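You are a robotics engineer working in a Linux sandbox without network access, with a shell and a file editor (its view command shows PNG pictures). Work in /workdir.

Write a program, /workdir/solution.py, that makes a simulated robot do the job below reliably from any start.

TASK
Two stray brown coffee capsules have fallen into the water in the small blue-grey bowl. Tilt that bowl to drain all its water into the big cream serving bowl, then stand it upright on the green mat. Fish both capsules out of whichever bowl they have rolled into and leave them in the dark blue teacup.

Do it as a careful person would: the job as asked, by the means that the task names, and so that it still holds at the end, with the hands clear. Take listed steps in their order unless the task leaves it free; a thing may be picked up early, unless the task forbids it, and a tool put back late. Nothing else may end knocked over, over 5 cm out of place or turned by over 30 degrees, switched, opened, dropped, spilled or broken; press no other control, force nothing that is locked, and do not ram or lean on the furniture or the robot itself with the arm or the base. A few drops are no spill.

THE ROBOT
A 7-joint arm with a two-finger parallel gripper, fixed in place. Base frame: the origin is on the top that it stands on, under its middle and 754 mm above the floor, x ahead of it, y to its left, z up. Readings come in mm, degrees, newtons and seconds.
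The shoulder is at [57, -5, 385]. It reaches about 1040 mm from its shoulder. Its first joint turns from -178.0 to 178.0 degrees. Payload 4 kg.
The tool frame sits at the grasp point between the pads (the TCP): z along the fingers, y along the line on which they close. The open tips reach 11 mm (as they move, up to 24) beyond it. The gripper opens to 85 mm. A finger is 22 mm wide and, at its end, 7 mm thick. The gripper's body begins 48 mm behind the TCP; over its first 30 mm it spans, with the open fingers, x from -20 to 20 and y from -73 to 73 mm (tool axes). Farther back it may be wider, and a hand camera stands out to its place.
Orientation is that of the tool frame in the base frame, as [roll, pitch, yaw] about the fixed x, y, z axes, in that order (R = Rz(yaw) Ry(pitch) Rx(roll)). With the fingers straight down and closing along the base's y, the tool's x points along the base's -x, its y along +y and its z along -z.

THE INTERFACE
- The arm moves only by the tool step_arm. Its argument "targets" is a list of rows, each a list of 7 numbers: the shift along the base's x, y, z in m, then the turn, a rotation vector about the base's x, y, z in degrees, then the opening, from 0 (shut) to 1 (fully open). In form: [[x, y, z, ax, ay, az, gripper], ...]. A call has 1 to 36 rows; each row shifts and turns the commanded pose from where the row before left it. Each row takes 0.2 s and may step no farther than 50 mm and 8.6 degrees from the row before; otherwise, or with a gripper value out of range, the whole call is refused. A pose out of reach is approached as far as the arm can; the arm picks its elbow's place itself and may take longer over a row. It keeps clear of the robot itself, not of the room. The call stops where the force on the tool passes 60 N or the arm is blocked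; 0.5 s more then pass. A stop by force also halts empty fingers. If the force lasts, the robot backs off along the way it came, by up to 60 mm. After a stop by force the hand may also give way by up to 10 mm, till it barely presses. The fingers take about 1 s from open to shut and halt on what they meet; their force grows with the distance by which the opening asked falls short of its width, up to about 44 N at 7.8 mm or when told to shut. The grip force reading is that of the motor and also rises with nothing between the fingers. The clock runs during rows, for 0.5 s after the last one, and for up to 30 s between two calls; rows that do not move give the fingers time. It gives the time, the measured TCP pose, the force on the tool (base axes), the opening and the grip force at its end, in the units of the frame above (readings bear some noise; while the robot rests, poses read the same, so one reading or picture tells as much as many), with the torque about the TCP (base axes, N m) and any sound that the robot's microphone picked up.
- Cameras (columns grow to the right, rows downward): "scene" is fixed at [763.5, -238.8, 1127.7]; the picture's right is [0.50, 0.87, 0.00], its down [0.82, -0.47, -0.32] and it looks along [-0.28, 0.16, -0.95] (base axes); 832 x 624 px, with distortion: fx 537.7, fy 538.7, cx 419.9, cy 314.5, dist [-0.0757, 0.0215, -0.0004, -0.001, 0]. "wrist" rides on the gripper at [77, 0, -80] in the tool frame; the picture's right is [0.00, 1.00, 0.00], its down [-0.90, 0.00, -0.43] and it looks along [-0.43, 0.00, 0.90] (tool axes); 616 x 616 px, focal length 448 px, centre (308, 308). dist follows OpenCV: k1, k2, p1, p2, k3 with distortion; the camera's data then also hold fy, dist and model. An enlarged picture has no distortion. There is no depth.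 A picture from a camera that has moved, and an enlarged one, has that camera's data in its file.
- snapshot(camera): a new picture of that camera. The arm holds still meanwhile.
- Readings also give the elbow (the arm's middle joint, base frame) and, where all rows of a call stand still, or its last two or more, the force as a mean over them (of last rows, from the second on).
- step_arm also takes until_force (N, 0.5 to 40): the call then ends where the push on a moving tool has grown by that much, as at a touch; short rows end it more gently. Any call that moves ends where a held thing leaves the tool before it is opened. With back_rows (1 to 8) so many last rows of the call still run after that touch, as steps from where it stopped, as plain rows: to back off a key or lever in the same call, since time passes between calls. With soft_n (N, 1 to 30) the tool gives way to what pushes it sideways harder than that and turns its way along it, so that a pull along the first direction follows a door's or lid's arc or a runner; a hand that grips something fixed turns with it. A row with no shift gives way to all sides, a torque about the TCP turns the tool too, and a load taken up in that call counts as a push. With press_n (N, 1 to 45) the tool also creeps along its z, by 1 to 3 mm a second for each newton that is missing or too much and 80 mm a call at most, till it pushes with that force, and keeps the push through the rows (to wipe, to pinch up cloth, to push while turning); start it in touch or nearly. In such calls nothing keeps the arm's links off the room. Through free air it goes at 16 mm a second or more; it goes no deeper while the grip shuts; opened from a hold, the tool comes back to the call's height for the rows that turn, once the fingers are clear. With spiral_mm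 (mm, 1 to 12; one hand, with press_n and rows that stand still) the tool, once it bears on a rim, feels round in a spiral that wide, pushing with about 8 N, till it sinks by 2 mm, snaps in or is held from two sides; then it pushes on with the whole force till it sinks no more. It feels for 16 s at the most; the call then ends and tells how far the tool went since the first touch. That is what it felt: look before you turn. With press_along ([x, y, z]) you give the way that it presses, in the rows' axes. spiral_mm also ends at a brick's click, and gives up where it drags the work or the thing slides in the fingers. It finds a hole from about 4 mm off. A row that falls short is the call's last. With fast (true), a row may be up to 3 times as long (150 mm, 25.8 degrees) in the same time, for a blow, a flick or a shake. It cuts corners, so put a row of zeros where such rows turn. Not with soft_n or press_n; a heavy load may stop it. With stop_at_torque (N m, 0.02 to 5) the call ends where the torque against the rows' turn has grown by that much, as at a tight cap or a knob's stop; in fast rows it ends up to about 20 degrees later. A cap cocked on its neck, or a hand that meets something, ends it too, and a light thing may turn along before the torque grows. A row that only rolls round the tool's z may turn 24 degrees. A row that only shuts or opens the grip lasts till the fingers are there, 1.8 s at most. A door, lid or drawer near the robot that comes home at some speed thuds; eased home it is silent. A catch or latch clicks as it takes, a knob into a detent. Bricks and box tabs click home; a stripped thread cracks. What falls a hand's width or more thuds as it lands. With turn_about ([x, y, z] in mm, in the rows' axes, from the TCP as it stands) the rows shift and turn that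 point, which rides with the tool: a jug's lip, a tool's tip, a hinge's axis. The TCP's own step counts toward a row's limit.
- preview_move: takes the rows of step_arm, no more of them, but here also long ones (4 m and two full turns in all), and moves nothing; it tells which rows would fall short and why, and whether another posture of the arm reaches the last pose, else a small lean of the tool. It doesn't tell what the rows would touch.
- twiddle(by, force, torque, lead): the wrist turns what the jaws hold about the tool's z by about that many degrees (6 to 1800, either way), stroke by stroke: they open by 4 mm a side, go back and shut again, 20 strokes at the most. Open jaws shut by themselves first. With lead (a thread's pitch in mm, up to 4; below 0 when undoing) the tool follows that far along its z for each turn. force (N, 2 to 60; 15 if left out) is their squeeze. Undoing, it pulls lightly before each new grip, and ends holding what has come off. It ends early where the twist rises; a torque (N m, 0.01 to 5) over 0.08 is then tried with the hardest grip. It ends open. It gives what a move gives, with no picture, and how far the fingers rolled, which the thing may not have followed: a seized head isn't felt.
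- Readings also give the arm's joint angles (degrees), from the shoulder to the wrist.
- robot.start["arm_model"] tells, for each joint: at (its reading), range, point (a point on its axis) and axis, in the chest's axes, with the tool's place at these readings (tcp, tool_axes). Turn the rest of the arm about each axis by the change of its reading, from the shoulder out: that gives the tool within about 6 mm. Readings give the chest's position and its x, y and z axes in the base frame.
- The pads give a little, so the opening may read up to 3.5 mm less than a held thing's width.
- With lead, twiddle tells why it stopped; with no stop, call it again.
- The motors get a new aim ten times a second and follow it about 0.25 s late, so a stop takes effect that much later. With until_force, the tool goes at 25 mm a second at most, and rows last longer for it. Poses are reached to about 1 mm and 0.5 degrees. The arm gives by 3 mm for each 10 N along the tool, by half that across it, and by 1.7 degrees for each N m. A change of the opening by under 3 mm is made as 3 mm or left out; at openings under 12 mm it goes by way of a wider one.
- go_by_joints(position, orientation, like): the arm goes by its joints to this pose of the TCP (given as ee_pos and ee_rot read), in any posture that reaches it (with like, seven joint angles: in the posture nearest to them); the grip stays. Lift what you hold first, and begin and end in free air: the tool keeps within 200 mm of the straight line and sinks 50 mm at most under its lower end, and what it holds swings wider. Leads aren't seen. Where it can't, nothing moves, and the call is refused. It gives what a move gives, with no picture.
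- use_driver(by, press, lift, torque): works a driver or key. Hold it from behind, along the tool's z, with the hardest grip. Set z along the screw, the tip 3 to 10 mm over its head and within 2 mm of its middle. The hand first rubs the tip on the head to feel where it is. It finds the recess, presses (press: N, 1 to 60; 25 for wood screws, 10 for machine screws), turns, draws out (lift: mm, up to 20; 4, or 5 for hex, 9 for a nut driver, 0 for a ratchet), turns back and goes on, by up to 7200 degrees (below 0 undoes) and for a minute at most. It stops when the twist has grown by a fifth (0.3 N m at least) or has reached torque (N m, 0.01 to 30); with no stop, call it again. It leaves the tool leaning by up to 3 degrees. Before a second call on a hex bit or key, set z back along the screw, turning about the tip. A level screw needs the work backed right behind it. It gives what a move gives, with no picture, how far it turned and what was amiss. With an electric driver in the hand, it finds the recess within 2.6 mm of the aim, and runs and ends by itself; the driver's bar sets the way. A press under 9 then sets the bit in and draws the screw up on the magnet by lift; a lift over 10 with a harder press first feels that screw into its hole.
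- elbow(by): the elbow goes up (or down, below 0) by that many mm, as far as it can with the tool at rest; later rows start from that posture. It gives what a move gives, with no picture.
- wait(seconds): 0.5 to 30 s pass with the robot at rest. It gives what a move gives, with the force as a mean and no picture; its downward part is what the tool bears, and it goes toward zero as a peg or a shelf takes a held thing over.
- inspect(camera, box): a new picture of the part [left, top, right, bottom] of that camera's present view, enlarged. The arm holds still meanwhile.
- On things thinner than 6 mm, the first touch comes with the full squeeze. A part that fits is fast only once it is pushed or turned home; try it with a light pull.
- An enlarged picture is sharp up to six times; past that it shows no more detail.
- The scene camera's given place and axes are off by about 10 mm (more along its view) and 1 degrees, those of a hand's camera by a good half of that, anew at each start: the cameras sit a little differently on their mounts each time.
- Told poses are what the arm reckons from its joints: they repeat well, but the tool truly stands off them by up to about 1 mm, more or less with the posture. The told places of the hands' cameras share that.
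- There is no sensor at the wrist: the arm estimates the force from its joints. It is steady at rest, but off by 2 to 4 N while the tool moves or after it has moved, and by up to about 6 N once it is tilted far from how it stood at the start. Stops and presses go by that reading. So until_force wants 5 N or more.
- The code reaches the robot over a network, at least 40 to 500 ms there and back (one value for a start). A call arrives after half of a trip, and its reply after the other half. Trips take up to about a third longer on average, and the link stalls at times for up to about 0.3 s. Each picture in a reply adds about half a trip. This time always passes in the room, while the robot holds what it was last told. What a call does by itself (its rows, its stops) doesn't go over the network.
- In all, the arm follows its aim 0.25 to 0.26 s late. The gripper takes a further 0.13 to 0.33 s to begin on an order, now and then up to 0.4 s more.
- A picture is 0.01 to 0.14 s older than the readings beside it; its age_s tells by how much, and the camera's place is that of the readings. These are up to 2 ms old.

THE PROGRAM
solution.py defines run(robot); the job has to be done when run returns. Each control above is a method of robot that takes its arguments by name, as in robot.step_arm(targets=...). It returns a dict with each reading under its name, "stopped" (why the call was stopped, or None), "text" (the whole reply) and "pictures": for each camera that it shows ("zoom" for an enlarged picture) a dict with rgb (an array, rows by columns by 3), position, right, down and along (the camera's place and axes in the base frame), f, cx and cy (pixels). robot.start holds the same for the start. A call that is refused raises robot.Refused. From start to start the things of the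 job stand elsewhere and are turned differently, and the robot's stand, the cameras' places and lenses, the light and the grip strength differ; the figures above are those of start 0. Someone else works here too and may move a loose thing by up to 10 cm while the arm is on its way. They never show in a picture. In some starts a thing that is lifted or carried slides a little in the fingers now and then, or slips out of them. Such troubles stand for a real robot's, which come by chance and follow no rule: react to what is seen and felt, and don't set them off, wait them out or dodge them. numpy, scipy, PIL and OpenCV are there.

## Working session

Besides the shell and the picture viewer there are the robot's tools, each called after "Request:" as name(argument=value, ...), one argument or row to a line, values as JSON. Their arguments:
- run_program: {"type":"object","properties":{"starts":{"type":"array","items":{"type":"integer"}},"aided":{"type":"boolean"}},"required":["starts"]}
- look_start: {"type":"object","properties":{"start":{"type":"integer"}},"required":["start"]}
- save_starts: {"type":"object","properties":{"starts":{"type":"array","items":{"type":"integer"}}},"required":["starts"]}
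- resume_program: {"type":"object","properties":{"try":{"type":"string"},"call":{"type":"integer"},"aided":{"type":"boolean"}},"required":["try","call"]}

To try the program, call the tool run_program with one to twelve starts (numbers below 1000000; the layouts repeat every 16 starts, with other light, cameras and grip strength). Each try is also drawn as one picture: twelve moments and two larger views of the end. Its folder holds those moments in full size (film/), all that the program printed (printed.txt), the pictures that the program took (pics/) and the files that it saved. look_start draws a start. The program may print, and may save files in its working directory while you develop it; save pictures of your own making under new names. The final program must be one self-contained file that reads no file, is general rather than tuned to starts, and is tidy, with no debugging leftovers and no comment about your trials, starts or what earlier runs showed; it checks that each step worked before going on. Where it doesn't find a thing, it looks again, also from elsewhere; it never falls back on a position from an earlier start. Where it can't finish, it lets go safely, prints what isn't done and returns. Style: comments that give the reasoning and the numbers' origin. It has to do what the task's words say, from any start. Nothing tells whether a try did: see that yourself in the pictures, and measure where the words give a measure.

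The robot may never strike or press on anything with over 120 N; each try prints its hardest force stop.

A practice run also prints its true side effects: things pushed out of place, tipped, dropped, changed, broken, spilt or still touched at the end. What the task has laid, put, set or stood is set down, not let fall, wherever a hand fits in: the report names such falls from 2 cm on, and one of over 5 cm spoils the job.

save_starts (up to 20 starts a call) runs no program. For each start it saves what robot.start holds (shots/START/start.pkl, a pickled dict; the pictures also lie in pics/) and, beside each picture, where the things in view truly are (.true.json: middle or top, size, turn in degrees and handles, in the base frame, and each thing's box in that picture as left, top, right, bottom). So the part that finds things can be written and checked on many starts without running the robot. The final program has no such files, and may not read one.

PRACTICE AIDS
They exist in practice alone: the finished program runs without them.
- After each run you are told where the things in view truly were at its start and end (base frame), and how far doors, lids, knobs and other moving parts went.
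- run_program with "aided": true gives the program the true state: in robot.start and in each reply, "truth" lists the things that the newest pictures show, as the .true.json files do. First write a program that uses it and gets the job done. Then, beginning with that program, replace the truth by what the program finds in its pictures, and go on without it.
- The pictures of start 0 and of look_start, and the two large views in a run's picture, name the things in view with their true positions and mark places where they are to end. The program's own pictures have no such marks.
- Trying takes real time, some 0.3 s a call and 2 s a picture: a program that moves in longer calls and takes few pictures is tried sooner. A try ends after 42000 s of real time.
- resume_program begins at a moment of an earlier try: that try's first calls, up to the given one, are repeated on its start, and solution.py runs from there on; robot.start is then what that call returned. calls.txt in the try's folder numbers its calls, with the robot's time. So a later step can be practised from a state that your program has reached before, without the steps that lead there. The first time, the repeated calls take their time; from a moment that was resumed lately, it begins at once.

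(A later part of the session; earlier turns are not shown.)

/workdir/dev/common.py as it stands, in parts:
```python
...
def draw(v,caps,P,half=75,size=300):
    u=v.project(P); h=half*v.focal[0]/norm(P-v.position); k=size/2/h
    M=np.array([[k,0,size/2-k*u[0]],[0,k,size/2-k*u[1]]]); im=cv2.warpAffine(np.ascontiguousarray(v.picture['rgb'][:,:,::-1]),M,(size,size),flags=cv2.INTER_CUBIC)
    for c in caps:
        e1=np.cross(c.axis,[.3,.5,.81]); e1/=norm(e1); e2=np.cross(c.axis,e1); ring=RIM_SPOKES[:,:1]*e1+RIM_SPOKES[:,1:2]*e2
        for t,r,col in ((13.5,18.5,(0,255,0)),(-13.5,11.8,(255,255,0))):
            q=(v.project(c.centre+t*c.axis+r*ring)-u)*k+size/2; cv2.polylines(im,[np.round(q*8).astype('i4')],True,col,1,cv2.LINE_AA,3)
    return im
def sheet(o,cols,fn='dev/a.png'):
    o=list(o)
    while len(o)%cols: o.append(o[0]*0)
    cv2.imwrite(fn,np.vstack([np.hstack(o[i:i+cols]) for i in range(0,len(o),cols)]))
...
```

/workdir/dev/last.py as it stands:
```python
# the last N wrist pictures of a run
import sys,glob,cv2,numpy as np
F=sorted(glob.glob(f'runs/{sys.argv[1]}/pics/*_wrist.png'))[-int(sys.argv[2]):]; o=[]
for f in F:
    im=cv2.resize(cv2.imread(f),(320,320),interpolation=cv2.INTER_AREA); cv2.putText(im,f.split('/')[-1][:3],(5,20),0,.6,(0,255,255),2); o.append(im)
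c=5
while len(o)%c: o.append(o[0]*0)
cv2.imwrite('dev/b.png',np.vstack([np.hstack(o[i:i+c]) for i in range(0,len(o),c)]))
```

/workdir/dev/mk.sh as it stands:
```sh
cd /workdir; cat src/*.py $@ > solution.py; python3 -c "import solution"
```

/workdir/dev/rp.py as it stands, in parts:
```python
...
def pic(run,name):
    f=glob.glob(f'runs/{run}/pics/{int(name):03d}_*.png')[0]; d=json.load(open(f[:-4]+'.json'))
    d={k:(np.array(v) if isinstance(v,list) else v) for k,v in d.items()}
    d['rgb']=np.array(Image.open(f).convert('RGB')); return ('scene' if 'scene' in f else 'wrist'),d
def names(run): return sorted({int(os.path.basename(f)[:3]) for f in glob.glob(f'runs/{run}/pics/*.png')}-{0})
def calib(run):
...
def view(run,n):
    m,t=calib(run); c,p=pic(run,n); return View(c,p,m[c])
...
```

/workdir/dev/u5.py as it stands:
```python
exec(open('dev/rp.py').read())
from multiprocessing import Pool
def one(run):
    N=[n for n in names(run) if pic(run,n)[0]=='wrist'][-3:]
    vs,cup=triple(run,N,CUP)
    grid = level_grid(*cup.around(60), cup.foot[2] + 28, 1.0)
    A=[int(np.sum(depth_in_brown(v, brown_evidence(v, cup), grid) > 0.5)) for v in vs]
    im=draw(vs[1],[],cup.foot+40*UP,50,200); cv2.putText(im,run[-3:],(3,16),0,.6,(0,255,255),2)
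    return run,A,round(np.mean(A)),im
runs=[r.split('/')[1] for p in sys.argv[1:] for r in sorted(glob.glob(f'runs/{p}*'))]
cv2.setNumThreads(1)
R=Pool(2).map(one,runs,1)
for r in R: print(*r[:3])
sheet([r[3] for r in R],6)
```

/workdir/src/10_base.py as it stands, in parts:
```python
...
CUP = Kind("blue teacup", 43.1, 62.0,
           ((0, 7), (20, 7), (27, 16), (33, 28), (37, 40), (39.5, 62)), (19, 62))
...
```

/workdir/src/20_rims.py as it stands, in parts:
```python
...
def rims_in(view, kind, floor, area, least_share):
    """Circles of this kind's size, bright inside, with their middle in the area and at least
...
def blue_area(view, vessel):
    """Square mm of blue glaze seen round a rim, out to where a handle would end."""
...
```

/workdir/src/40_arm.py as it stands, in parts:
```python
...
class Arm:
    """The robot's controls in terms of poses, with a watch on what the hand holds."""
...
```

View /workdir/dev/a.png

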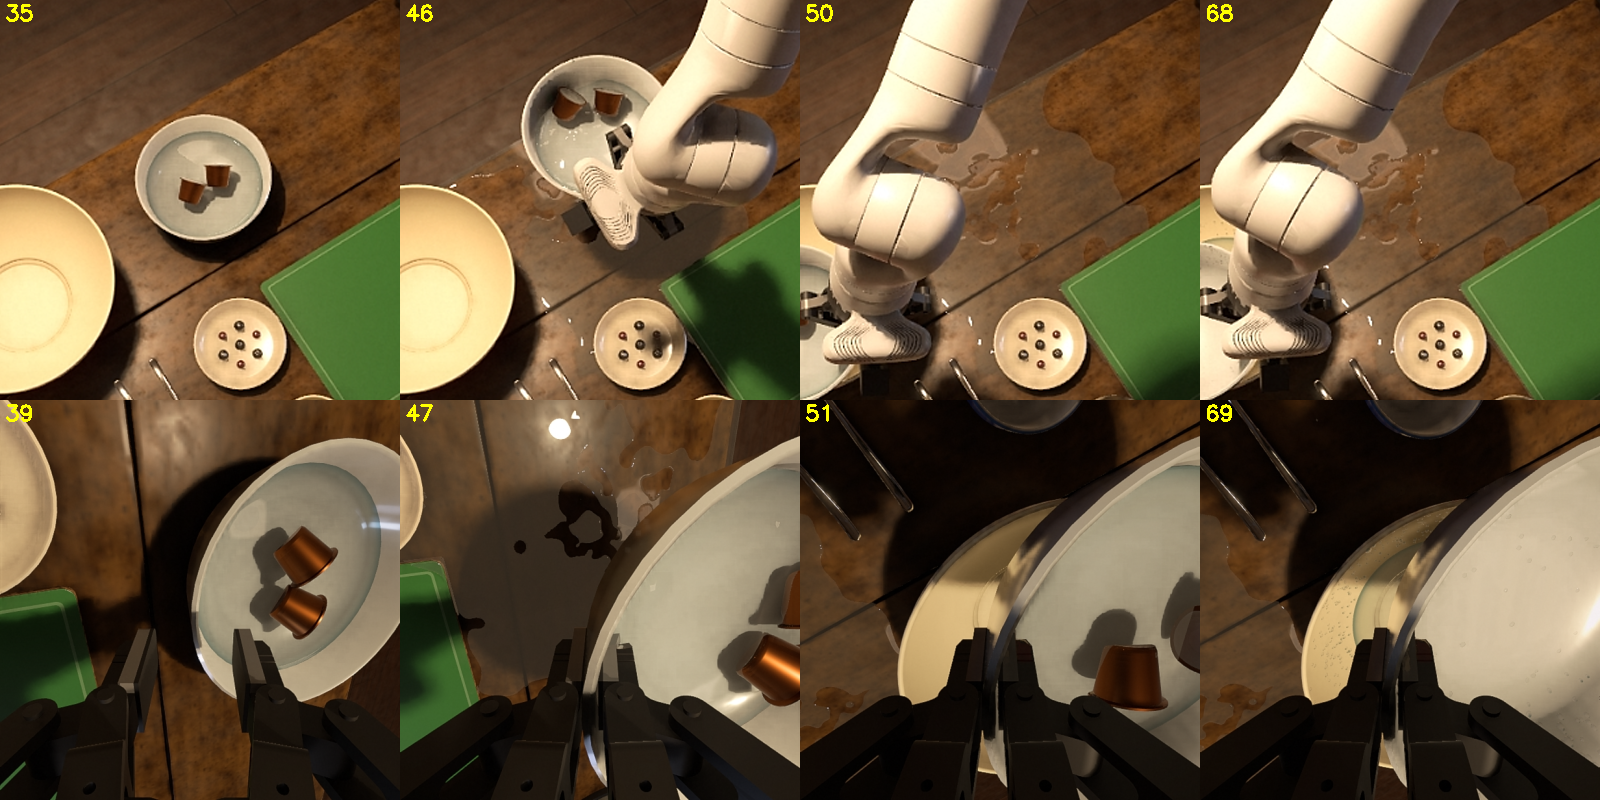

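```bash
cd /workdir && for s in 143 150; do grep -hE "tilt_bowl<|carry<" runs/034_start$s/log.txt | grep -v PIC | sed -E 's/cpu[0-9.]+ //; s/F\[[^]]*\]//; s/ask0.*q/q/' | cut -c1-130; done; cat > dev/p2.py <<'E'

np.set_printoptions(precision=1, suppress=True, linewidth=200)
def run(robot):
    arm=Arm(robot); arm.opening=0
    def say(t): print(t,np.round(arm.reading['joint angles']),np.round(arm.reading['elbow']),np.round(arm.reading['ee_pos']),np.round(arm.reading['ee_rot']),arm.reading.get('stopped'))
    say('start'); print(arm.reading['text'][:900])
    arm.reading=robot.elbow(by=400); say('up'); print(arm.reading['text'][:300])
E
sh dev/mk.sh dev/p2.py
```

```text
38 tilt_bowl<line_up step 22 t67 [648.   78.2 166.2] [162   0  63]  q[ -1  48 -25  90  50  41  12]  
41 tilt_bowl<drain step 8 t70 [649.5  81.5 152.6] [162 -10  63]  q[ -7  47 -26  97  53  26   8]  
42 tilt_bowl<drain step 8 t72 [649.4  81.5 151.1] [162 -20  63]  q[-13  47 -26 103  57  13   4]  
43 tilt_bowl<drain step 8 t75 [647.9  79.5 149. ] [162 -30  63]  q[-14  47 -20 108  60  -5   2]  
44 tilt_bowl<drain step 12 t78 [644.1  70.4 142.2] [161 -45  64]  q[-23  53 -18 113  56 -28  12]  
45 tilt_bowl<drain step 12 t81 [639.5  58.3 158.2] [162 -60  64]  q[-33  60 -20 114  66 -42  10]  
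46 tilt_bowl<drain step 12 t84 [630.2  41.8 171.1] [162 -75  63]  q[-42  69 -22 112  76 -55   9]  
47 tilt_bowl<drain step 14 t87 [618.9  20.7 179.2] [ -16  -88 -119]  q[-48  81 -24 105  87 -69   6]  
49 tilt_bowl<drain step 7 t92 [637.5  57.9 157.1] [162 -60  63]  q[-34  60 -21 114  66 -42  11]  
50 tilt_bowl<drain step 6 t94 [647.9  78.5 166.9] [162 -30  63]  q[-18  46 -25 108  61  -2   2]  
51 tilt_bowl<drain step 6 t96 [648.5  80.  173.5] [162   0  63]  q[ -7  50 -35  90  57  46   7]  
54 carry<stand_bowl step 16 t100 [431.1  60.  163.1] [162   0 -14]  q[  8  39 -20 110  36  51 -66]  
55 carry<stand_bowl step 15 t104 [365.4 253.9 168.5] [162  -1 -84]  q[  25   42  -13   98    0   57 -120]  
58 carry<stand_bowl step 9 t107 [367.5 252.4  64.6] [162  -1 -84]  q[  26   54  -12   98    2   45 -120]  
59 carry<stand_bowl step 17 t110 [367.4 252.6  39.2] [162   0 -84]  q[  26   57  -11   98    2   42 -119] stopped in row 13: the f
38 tilt_bowl<line_up step 22 t68 [672.1 139.8 167.2] [161   0  69]  q[  3  52 -28  82  51  46  15]  
41 tilt_bowl<drain step 9 t71 [671.8 141.1 154.7] [161 -10  69]  q[ -3  50 -29  90  52  30  12]  
42 tilt_bowl<drain step 8 t73 [671.1 141.8 153.4] [162 -20  69]  q[ -9  50 -30  97  54  17  10]  
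43 tilt_bowl<drain step 8 t76 [671.2 139.4 149.3] [161 -30  69]  q[-14  51 -28 102  57   2   9]  
44 tilt_bowl<drain step 12 t79 [668.3 129.9 141.7] [161 -45  70]  q[-24  58 -31 107  54 -16  19]  
45 tilt_bowl<drain step 12 t82 [663.3 117.1 156.6] [161 -60  70]  q[-36  66 -36 108  68 -28  14]  
46 tilt_bowl<drain step 12 t86 [656.7 100.7 169.9] [162 -76  69]  q[-44  76 -39 106  82 -39   8]  
47 tilt_bowl<drain step 14 t90 [648.4  79.2 178.2] [ -24  -88 -105]  q[-49  88 -38  99  95 -54   1]  
49 tilt_bowl<drain step 7 t95 [662.7 117.7 157. ] [162 -61  69]  q[-36  67 -37 108  68 -28  14]  
50 tilt_bowl<drain step 6 t97 [670.9 138.5 167.5] [162 -30  69]  q[-17  50 -33 101  55   6  11]  
51 tilt_bowl<drain step 6 t98 [670.7 139.3 177.1] [162   0  69]  q[  1  51 -32  83  52  48  14]  
54 carry<stand_bowl step 16 t104 [424.5 116.4 168.3] [162   1  -7]  q[ 18  39 -16 107  31  53 -62]  
55 carry<stand_bowl step 15 t107 [343.5 304.1 174.1] [162   1 -77]  q[  34   43  -10   94   -3   59 -118]  
58 carry<stand_bowl step 9 t110 [344.6 301.   69.9] [164  -1 -77]  q[  37   53   -7   97   -2   44 -117]  
59 carry<stand_bowl step 17 t114 [345.2 301.   43.9] [164  -1 -77]  q[  36   56   -8   97   -1   42 -118] stopped in row 13: the f
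```

Request:
resume_program(
  try="033_start143",
  call=55,
)

```text
start 143: the program ran to its end; ended at 107 s after 1 calls; force stops 0; side effects: water bowl is still touched; picture: runs/035_start143/film.png
truly, at the start (base frame, mm): washing-up bowl middle [416.0, -13.0, 25.0], turned -3.0 degrees; serving bowl middle [686.0, -15.0, 44.0], turned -3.0 degrees; table mat top [292.0, 243.0, 0.0], turned -3.0 degrees; coffee capsule middle [435.0, -14.0, 31.0], turned -19.0 degrees; teacup middle [767.0, 172.0, 25.0], turned 171.0 degrees; coffee capsule middle [396.0, -12.0, 31.0], turned 0.0 degrees
truly, at the end (base frame, mm): washing-up bowl middle [355.0, 80.0, 164.0], turned -42.0 degrees; serving bowl middle [686.0, -15.0, 44.0], turned -3.0 degrees; table mat top [292.0, 243.0, 0.0], turned -3.0 degrees; coffee capsule middle [739.0, 5.0, 31.0], turned -13.0 degrees; teacup middle [767.0, 172.0, 25.0], turned 171.0 degrees; coffee capsule middle [647.0, 7.0, 31.0], turned -66.0 degrees; blueberry middle [481.0, 159.0, 5.0], turned 157.0 degrees; redcurrant middle [470.0, 180.0, 4.0], turned 117.0 degrees; blueberry middle [494.0, 179.0, 5.0], turned -123.0 degrees; blueberry middle [483.0, 200.0, 5.0], turned 77.0 degrees; redcurrant middle [505.0, 157.0, 4.0], turned -163.0 degrees; berry dish middle [494.0, 179.0, 5.0], turned -3.0 degrees; blueberry middle [518.0, 178.0, 5.0], turned -3.0 degrees; redcurrant middle [507.0, 199.0, 4.0], turned 37.0 degrees; table mat middle [292.0, 243.0, -3.0], turned -3.0 degrees; teacup middle [500.0, 314.0, 25.0], turned -33.0 degrees
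start [  66.   96.  116.  105.  110. -118. -175.] [243. 376. 332.] [404. 138. 174.] [163.   1. -42.] None
time_s: 106.1
ee_pos: [404.5, 137.7, 173.6]
ee_rot: [162.8, 0.6, -41.7]
contact_force: [2.8, 1.6, -3.7]
wrist_torque: [0.2, 0.2, 0.01]
grip_width: 5.4
finger_force: 42.4
joint angles: [66.1, 96.4, 116.3, 104.8, 109.6, -117.6, -175.3]
elbow: [243.0, 376.1, 332.1]
out of reach, approached as far as the arm can: row 6 (row 6: joint 6, 7 at its end (1 is at the shoulder); short by 6.0 mm and 2.0 degrees)
joints allow a turn about the tool's z of: [0.0, -360.0]
chest position: [0.1, -0.0, 384.7]
chest axes: [[1.0, 0.0, 0.0], [0.0, 1.0, 0.0], [0.0, 0.0, 1.0]]
up [  66.   96.  116.  105.  110. -118. -175.] [242. 376. 332.] [404. 138. 174.] [163.   1. -42.] None
time_s: 107.0
ee_pos: [404.5, 137.8, 173.6]
ee_rot: [162.8, 0.6, -41.6]
contact_force: [2.7, 1.7, -3.7]
wrist_torque: [0.2, 0.18, 0.02]
grip_width: 5.4
finger_force: 42.6
joint angles: [66.1, 96.4, 116.2, 104.8, 109.7, -117.5, -175.4]
elbow: [241.9, 376.1, 332.0]
out of reach, approached as far as t
```

Request:
resume_program(
  try="033_start143",
  call=48,
)

```text
start 143: the program ran to its end; ended at 93 s after 1 calls; force stops 0; side effects: water bowl tipped; water bowl is still touched; picture: runs/036_start143/film.png
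truly, at the start (base frame, mm): washing-up bowl middle [416.0, -13.0, 25.0], turned -3.0 degrees; serving bowl middle [686.0, -15.0, 44.0], turned -3.0 degrees; table mat top [292.0, 243.0, 0.0], turned -3.0 degrees; coffee capsule middle [435.0, -14.0, 31.0], turned -19.0 degrees; teacup middle [767.0, 172.0, 25.0], turned 171.0 degrees; coffee capsule middle [396.0, -12.0, 31.0], turned 0.0 degrees
truly, at the end (base frame, mm): washing-up bowl middle [689.0, -5.0, 185.0], turned -87.0 degrees; serving bowl middle [686.0, -15.0, 44.0], turned -3.0 degrees; table mat top [292.0, 243.0, 0.0], turned -3.0 degrees; teacup middle [767.0, 172.0, 25.0], turned 171.0 degrees; redcurrant middle [505.0, 157.0, 4.0], turned -163.0 degrees; blueberry middle [518.0, 178.0, 5.0], turned -3.0 degrees; blueberry middle [481.0, 159.0, 5.0], turned 157.0 degrees; blueberry middle [494.0, 179.0, 5.0], turned -123.0 degrees; berry dish middle [494.0, 179.0, 5.0], turned -3.0 degrees; teaspoon middle [640.0, 197.0, 2.0], turned 91.0 degrees; teaspoon middle [595.0, 199.0, 2.0], turned 87.0 degrees; redcurrant middle [507.0, 199.0, 4.0], turned 37.0 degrees; redcurrant middle [470.0, 180.0, 4.0], turned 117.0 degrees; blueberry middle [483.0, 200.0, 5.0], turned 77.0 degrees; sugar bowl lid middle [771.0, 317.0, 70.0], turned -3.0 degrees; teacup middle [500.0, 314.0, 25.0], turned -33.0 degrees
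start [-45.  78. -19. 106.  86. -73.   3.] [ 347. -295.  474.] [617.  20. 183.] [ -30.  -89. -104.] None
time_s: 91.9
ee_pos: [617.0, 19.7, 183.3]
ee_rot: [-29.9, -88.9, -103.6]
contact_force: [4.7, 0.4, -2.7]
mean force: [4.72, 0.48, -2.71]
wrist_torque: [-0.34, 0.67, 0.67]
grip_width: 5.4
finger_force: 42.9
joint angles: [-45.0, 78.0, -18.9, 105.5, 86.3, -72.6, 3.4]
elbow: [347.2, -295.0, 473.9]
chest position: [0.1, -0.0, 384.7]
chest axes: [[1.0, 0.0, -0.0001], [0.0, 1.0, 0.0], [0.0001, 0.0, 1.0]]
up [-36.  76.  -7. 106.  80. -85.   2.] [ 387. -243.  490.] [617.  20. 184.] [ -28.  -89. -106.] None
time_s: 93.3
ee_pos: [617.0, 20.1, 183.6]
ee_rot: [-27.5, -88.9, -106.0]
contact_force: [3.6, 0.3, -1.5]
wrist_torque: [-0.29, 0.71, 0.55]
grip_width: 5.4
finger_force: 42.9
joint angles: [-35.9, 75.6, -6.7, 105.8, 80.5, -84.8, 1.9]
elbow: [386.9, -243.0, 490.1]
out of reach, approached as far as th
```

```bash
cd /workdir && sed -i 's/    vs,cup=triple(run,N,CUP)/    vs=[view(run,n) for n in N]; g=vs[1].position+vs[1].axes[:,2]*270; f=find_vessel(vs[1],CUP,calib(run)[1],(g[:2]-70,g[:2]+70))\n    if not f: return run,None,0,np.zeros((200,200,3),"u1")\n    cup=f.vessel/' dev/u5.py; python3 dev/u5.py 031 033; python3 dev/last.py 033_start145 10
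```

```text
031_start134 [1387, 1677, 2096] 1720
031_start135 [1388, 1610, 2007] 1668
031_start136 [1787, 1213, 1631] 1544
031_start137 [1858, 1503, 1285] 1549
031_start138 [2059, 2247, 1888] 2065
031_start139 [2389, 1901, 1752] 2014
031_start140 [2126, 1695, 1824] 1882
031_start141 [1950, 1627, 1599] 1725
033_start142 [1317, 1437, 1700] 1485
033_start143 None 0
033_start144 [1291, 1350, 1307] 1316
033_start145 [1558, 2460, 2504] 2174
033_start146 [2040, 2041, 1991] 2024
033_start147 [1473, 836, 1075] 1128
033_start148 [2440, 2372, 1666] 2159
033_start149 [2507, 2455, 2120] 2361
033_start150 None 0
033_start151 [1786, 1861, 1878] 1842
033_start152 [1752, 1448, 1485] 1562
033_start153 [1615, 1769, 2365] 1916
```

View /workdir/dev/a.png

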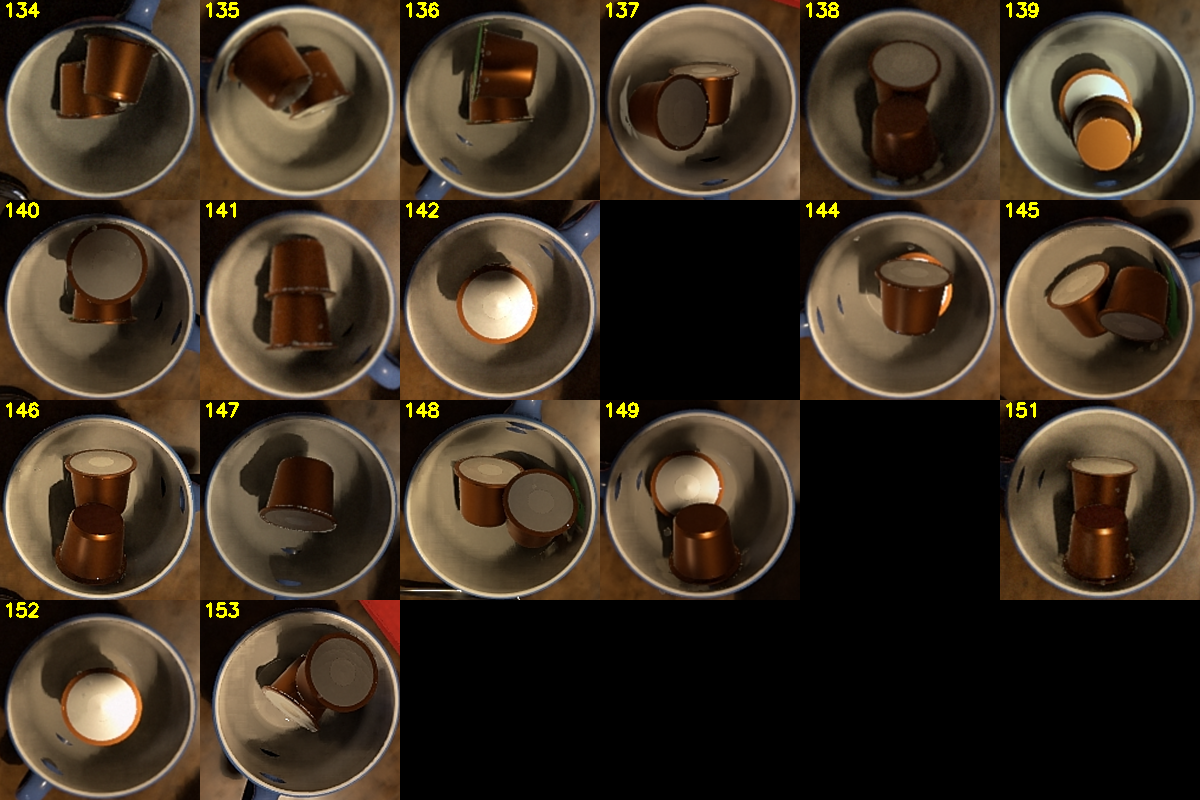

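View /workdir/dev/b.png

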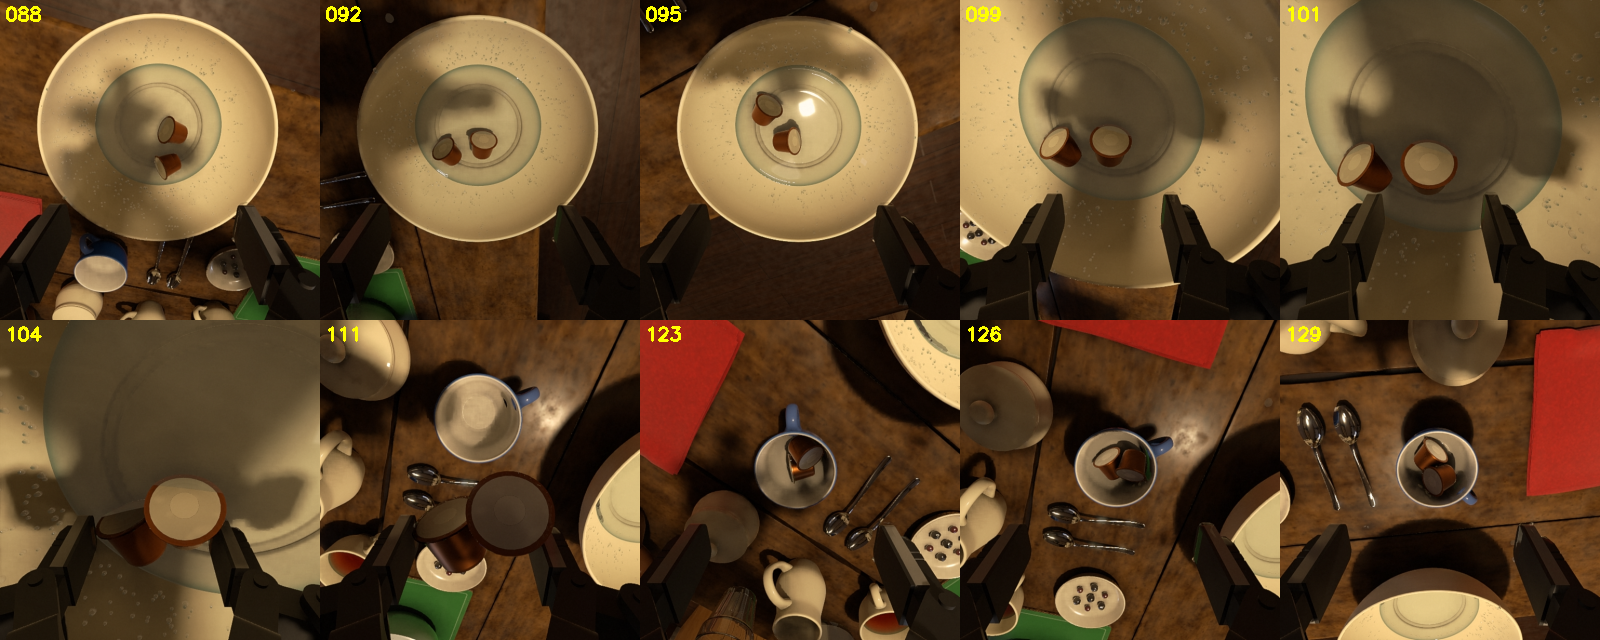

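```bash
cd /workdir && ls runs/033_start153/pics | grep png | tail -36 | tr '\n' ' '; cat > dev/u16.py <<'E'
exec(open('dev/rp.py').read())
run='033_start153'; N=names(run); m,t=calib(run)
sc=[i for i,n in enumerate(N) if pic(run,n)[0]=='scene']
n=N[sc[-2]-1]; v=view(run,n); g=np.array([849,245.])
print(n,[(s.vessel.foot,s.share,s.radius,blue_area(v,s.vessel)) for s in rims_in(v,CUP,t,(g-110,g+110),.2)], v.position)
o=[v.picture['rgb'][:,:,::-1]]
for r in ('033_start142',):
    W=[k for k in names(r) if pic(r,k)[0]=='wrist'][-3:]
    for k in W[::2]:
        v=view(r,k); o.append(draw(v,[],v.position+v.axes[:,2]*270,70,616))
sheet(o,3)
E
python3 dev/u16.py
```

```text
100_wrist.png 102_wrist.png 109_wrist.png 121_wrist.png 124_wrist.png 128_wrist.png 131_wrist.png 134_wrist.png 138_wrist.png 141_wrist.png 143_wrist.png 150_wrist.png 161_wrist.png 165_wrist.png 168_wrist.png 172_scene.png 175_wrist.png 178_wrist.png 182_wrist.png 185_wrist.png 188_wrist.png 191_wrist.png 195_scene.png 198_wrist.png 201_wrist.png 204_wrist.png 208_wrist.png 211_wrist.png 214_wrist.png 217_wrist.png 221_wrist.png 224_wrist.png 227_wrist.png 230_wrist.png 234_wrist.png 238_scene.png 191 [] [434.9 217.2 283.1]
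```

View /workdir/dev/a.png

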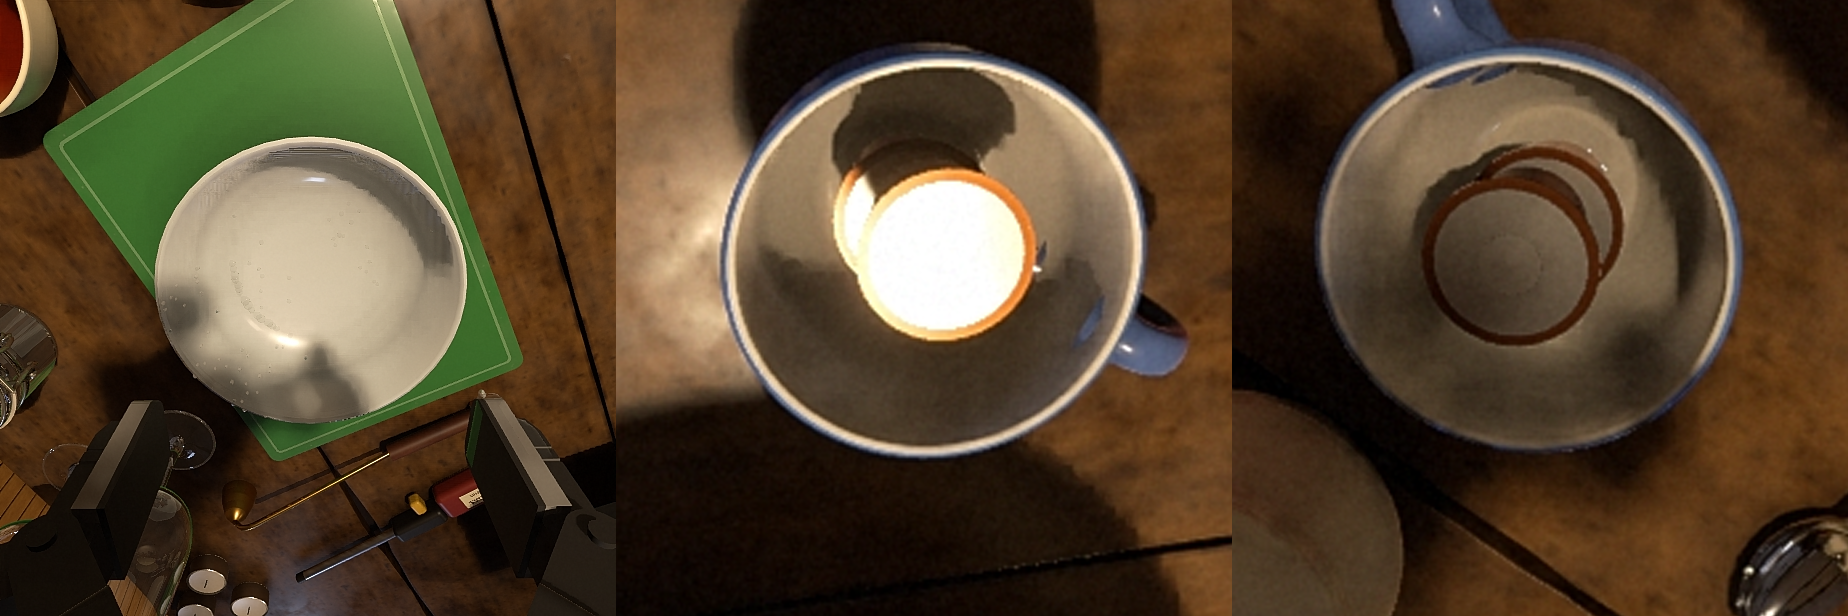

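```bash
cd /workdir && sh dev/mk.sh && wc -l src/*.py solution.py && cat src/40_arm.py
```

```text
   231 src/10_base.py
   155 src/20_rims.py
   213 src/25_capsules.py
    96 src/28_hand.py
   104 src/30_hold.py
   125 src/40_arm.py
   371 src/50_job.py
  1295 solution.py
  2590 total


# ---------------------------------------------------------------- the arm
# Paces, as mm and degrees for each row of 0.2 s.
BRISK = (40, 7)             # an empty hand, just under the limits of a row
STEADY = (25, 5)            # with something dry in the hand
GENTLE = (12, 3)            # with water, which stands 20 under the rim, and close to things
POURING = (10, 1.3)
CREEPING = (2.5, 1)         # leaving or meeting a support
TOUCH = 6.0                 # N; the force reading is off by up to 4 on the move
TRAVEL_HEIGHT = GLASS_HEIGHT + 25   # of the TCP over the table, so that the tips are clear


class Arm:
    """The robot's controls in terms of poses, with a watch on what the hand holds."""

    def __init__(self, robot):
        self.robot = robot
        self.reading = robot.start
        self.tcp, self.rot = self.measured_pose()       # as commanded
        self.opening = OPEN_WIDTH
        self.mounts = {"wrist": np.zeros(6), "scene": np.zeros(6)}
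        self.trail = []     # the poses since the held thing was taken; empty if there is none

    def measured_pose(self):
        return np.array(self.reading["ee_pos"], float), turn("xyz", self.reading["ee_rot"])

    @property
    def width(self):
        return self.reading["grip_width"]

    @property
    def gripping(self):
        # Shut on nothing, the motor pushes as well, but the pads meet.
        return self.reading["finger_force"] > 8 and self.width > 2

    def look(self, camera):
        picture = self.robot.snapshot(camera=camera)["pictures"][camera]
        return View(camera, picture, self.mounts[camera])

    def step(self, motion, count, **options):
        """Runs so many equal rows, and tells why they were stopped, if they were."""
        row = [float(x) for x in (*motion, self.opening / OPEN_WIDTH)]
        for done in range(0, count, 36):
            self.reading = self.robot.step_arm(targets=[row] * min(count - done, 36), **options)
            if self.reading["stopped"]:
                self.tcp, self.rot = self.measured_pose()
                break
        return self.reading["stopped"]

    def grip(self, opening):
        self.opening = opening
        self.step(np.zeros(6), 1)

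    def hold_on(self):
        self.trail = [(self.tcp, self.rot)]

    def let_go(self, opening):
        self.trail = []
        self.grip(opening)

    def check_grip(self):
        if self.trail and not self.gripping:
            self.step(np.zeros(6), 2)       # one reading may catch the fingers settling
            if not self.gripping:
                self.trail = []
                raise Mishap("it slipped out of the fingers")

    def move(self, tcp, rot, pace=BRISK, to_touch=False):
        """Goes straight to a pose. With to_touch it ends at a touch, and tells if it did."""
        shift = tcp - self.tcp
        twist = twist_between(self.rot, rot)
        if norm(shift) < 0.5 and norm(twist) < 0.3:
            return False
        count = int(np.ceil(max(norm(shift) / pace[0], norm(twist) / pace[1])))
        self.tcp, self.rot = tcp, rot
        stopped = self.step(np.r_[shift / 1000, twist] / count, count,
                            **({"until_force": TOUCH} if to_touch else {}))
        self.check_grip()
        if stopped and not to_touch:
            raise Mishap(f"the arm was {stopped}")
        # Loaded and far out, the arm lags by up to 10. More is a pose not reached.
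        reached, turned = self.measured_pose()
        if norm(reached - self.tcp) > 15 or norm(twist_between(self.rot, turned)) > 4:
            self.tcp, self.rot = reached, turned
            raise Mishap("the arm fell short of a pose")
        if self.trail:
            self.trail.append((self.tcp, self.rot))
        return bool(stopped)

    def feel(self, tcp, rot, pace=GENTLE):
        return self.move(tcp, rot, pace, to_touch=True)

    def draw_back(self, distance):
        self.move(*within_reach(self.tcp - distance * self.rot[:, 2], self.rot), STEADY)

    def travel(self, tcp, rot, pace=BRISK, height=TRAVEL_HEIGHT):
        """Goes to a pose by way of a height that clears the tableware."""
        height += TABLE_GUESS
        if norm(tcp - self.tcp) > 20 or angle_between(self.rot[:, 0], rot[:, 0]) > 20:
            start, end = (np.array([*p[:2], max(p[2], height)]) for p in (self.tcp, tcp))
            self.move(*within_reach(start, self.rot), pace)
            # The short way round may run the last joint into its stop: turn through mid-range.
            if angle_between(self.rot[:, 0], rot[:, 0]) > 120:
                middle = (start + end) / 2
                self.move(*within_reach(middle, hand_at(middle, 0, 0)), pace)
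            self.move(*within_reach(end, rot), pace)
        self.move(tcp, rot, pace)

    def look_at(self, target, distance, lean=0, roll=0):
        """A picture from the hand, leaning as asked or as nearly so as the arm reaches."""
        self.travel(*within_reach(target, hand_at(target, lean, roll),
                                  CAMERA_IN_TOOL + distance * SIGHT_IN_TOOL))
        self.robot.wait(seconds=0.5)        # the picture is older than the pose beside it
        return self.look("wrist")

    def park(self):
        """High and to the right, out of the scene camera's way, with all joints mid-range."""
        place = SHOULDER + 475 * flat(-44)
        if self.tcp[2] < place[2] - 50:
            self.travel(place, hand_at(place, 0, 0))
        self.reading = self.robot.go_by_joints(
            position=place.tolist(), like=[-44, 20, 0, 85, 0, 75, 0],
            orientation=Rotation.from_matrix(hand_at(place, 0, 0)).as_euler("xyz", True).tolist())
        self.tcp, self.rot = self.measured_pose()
```

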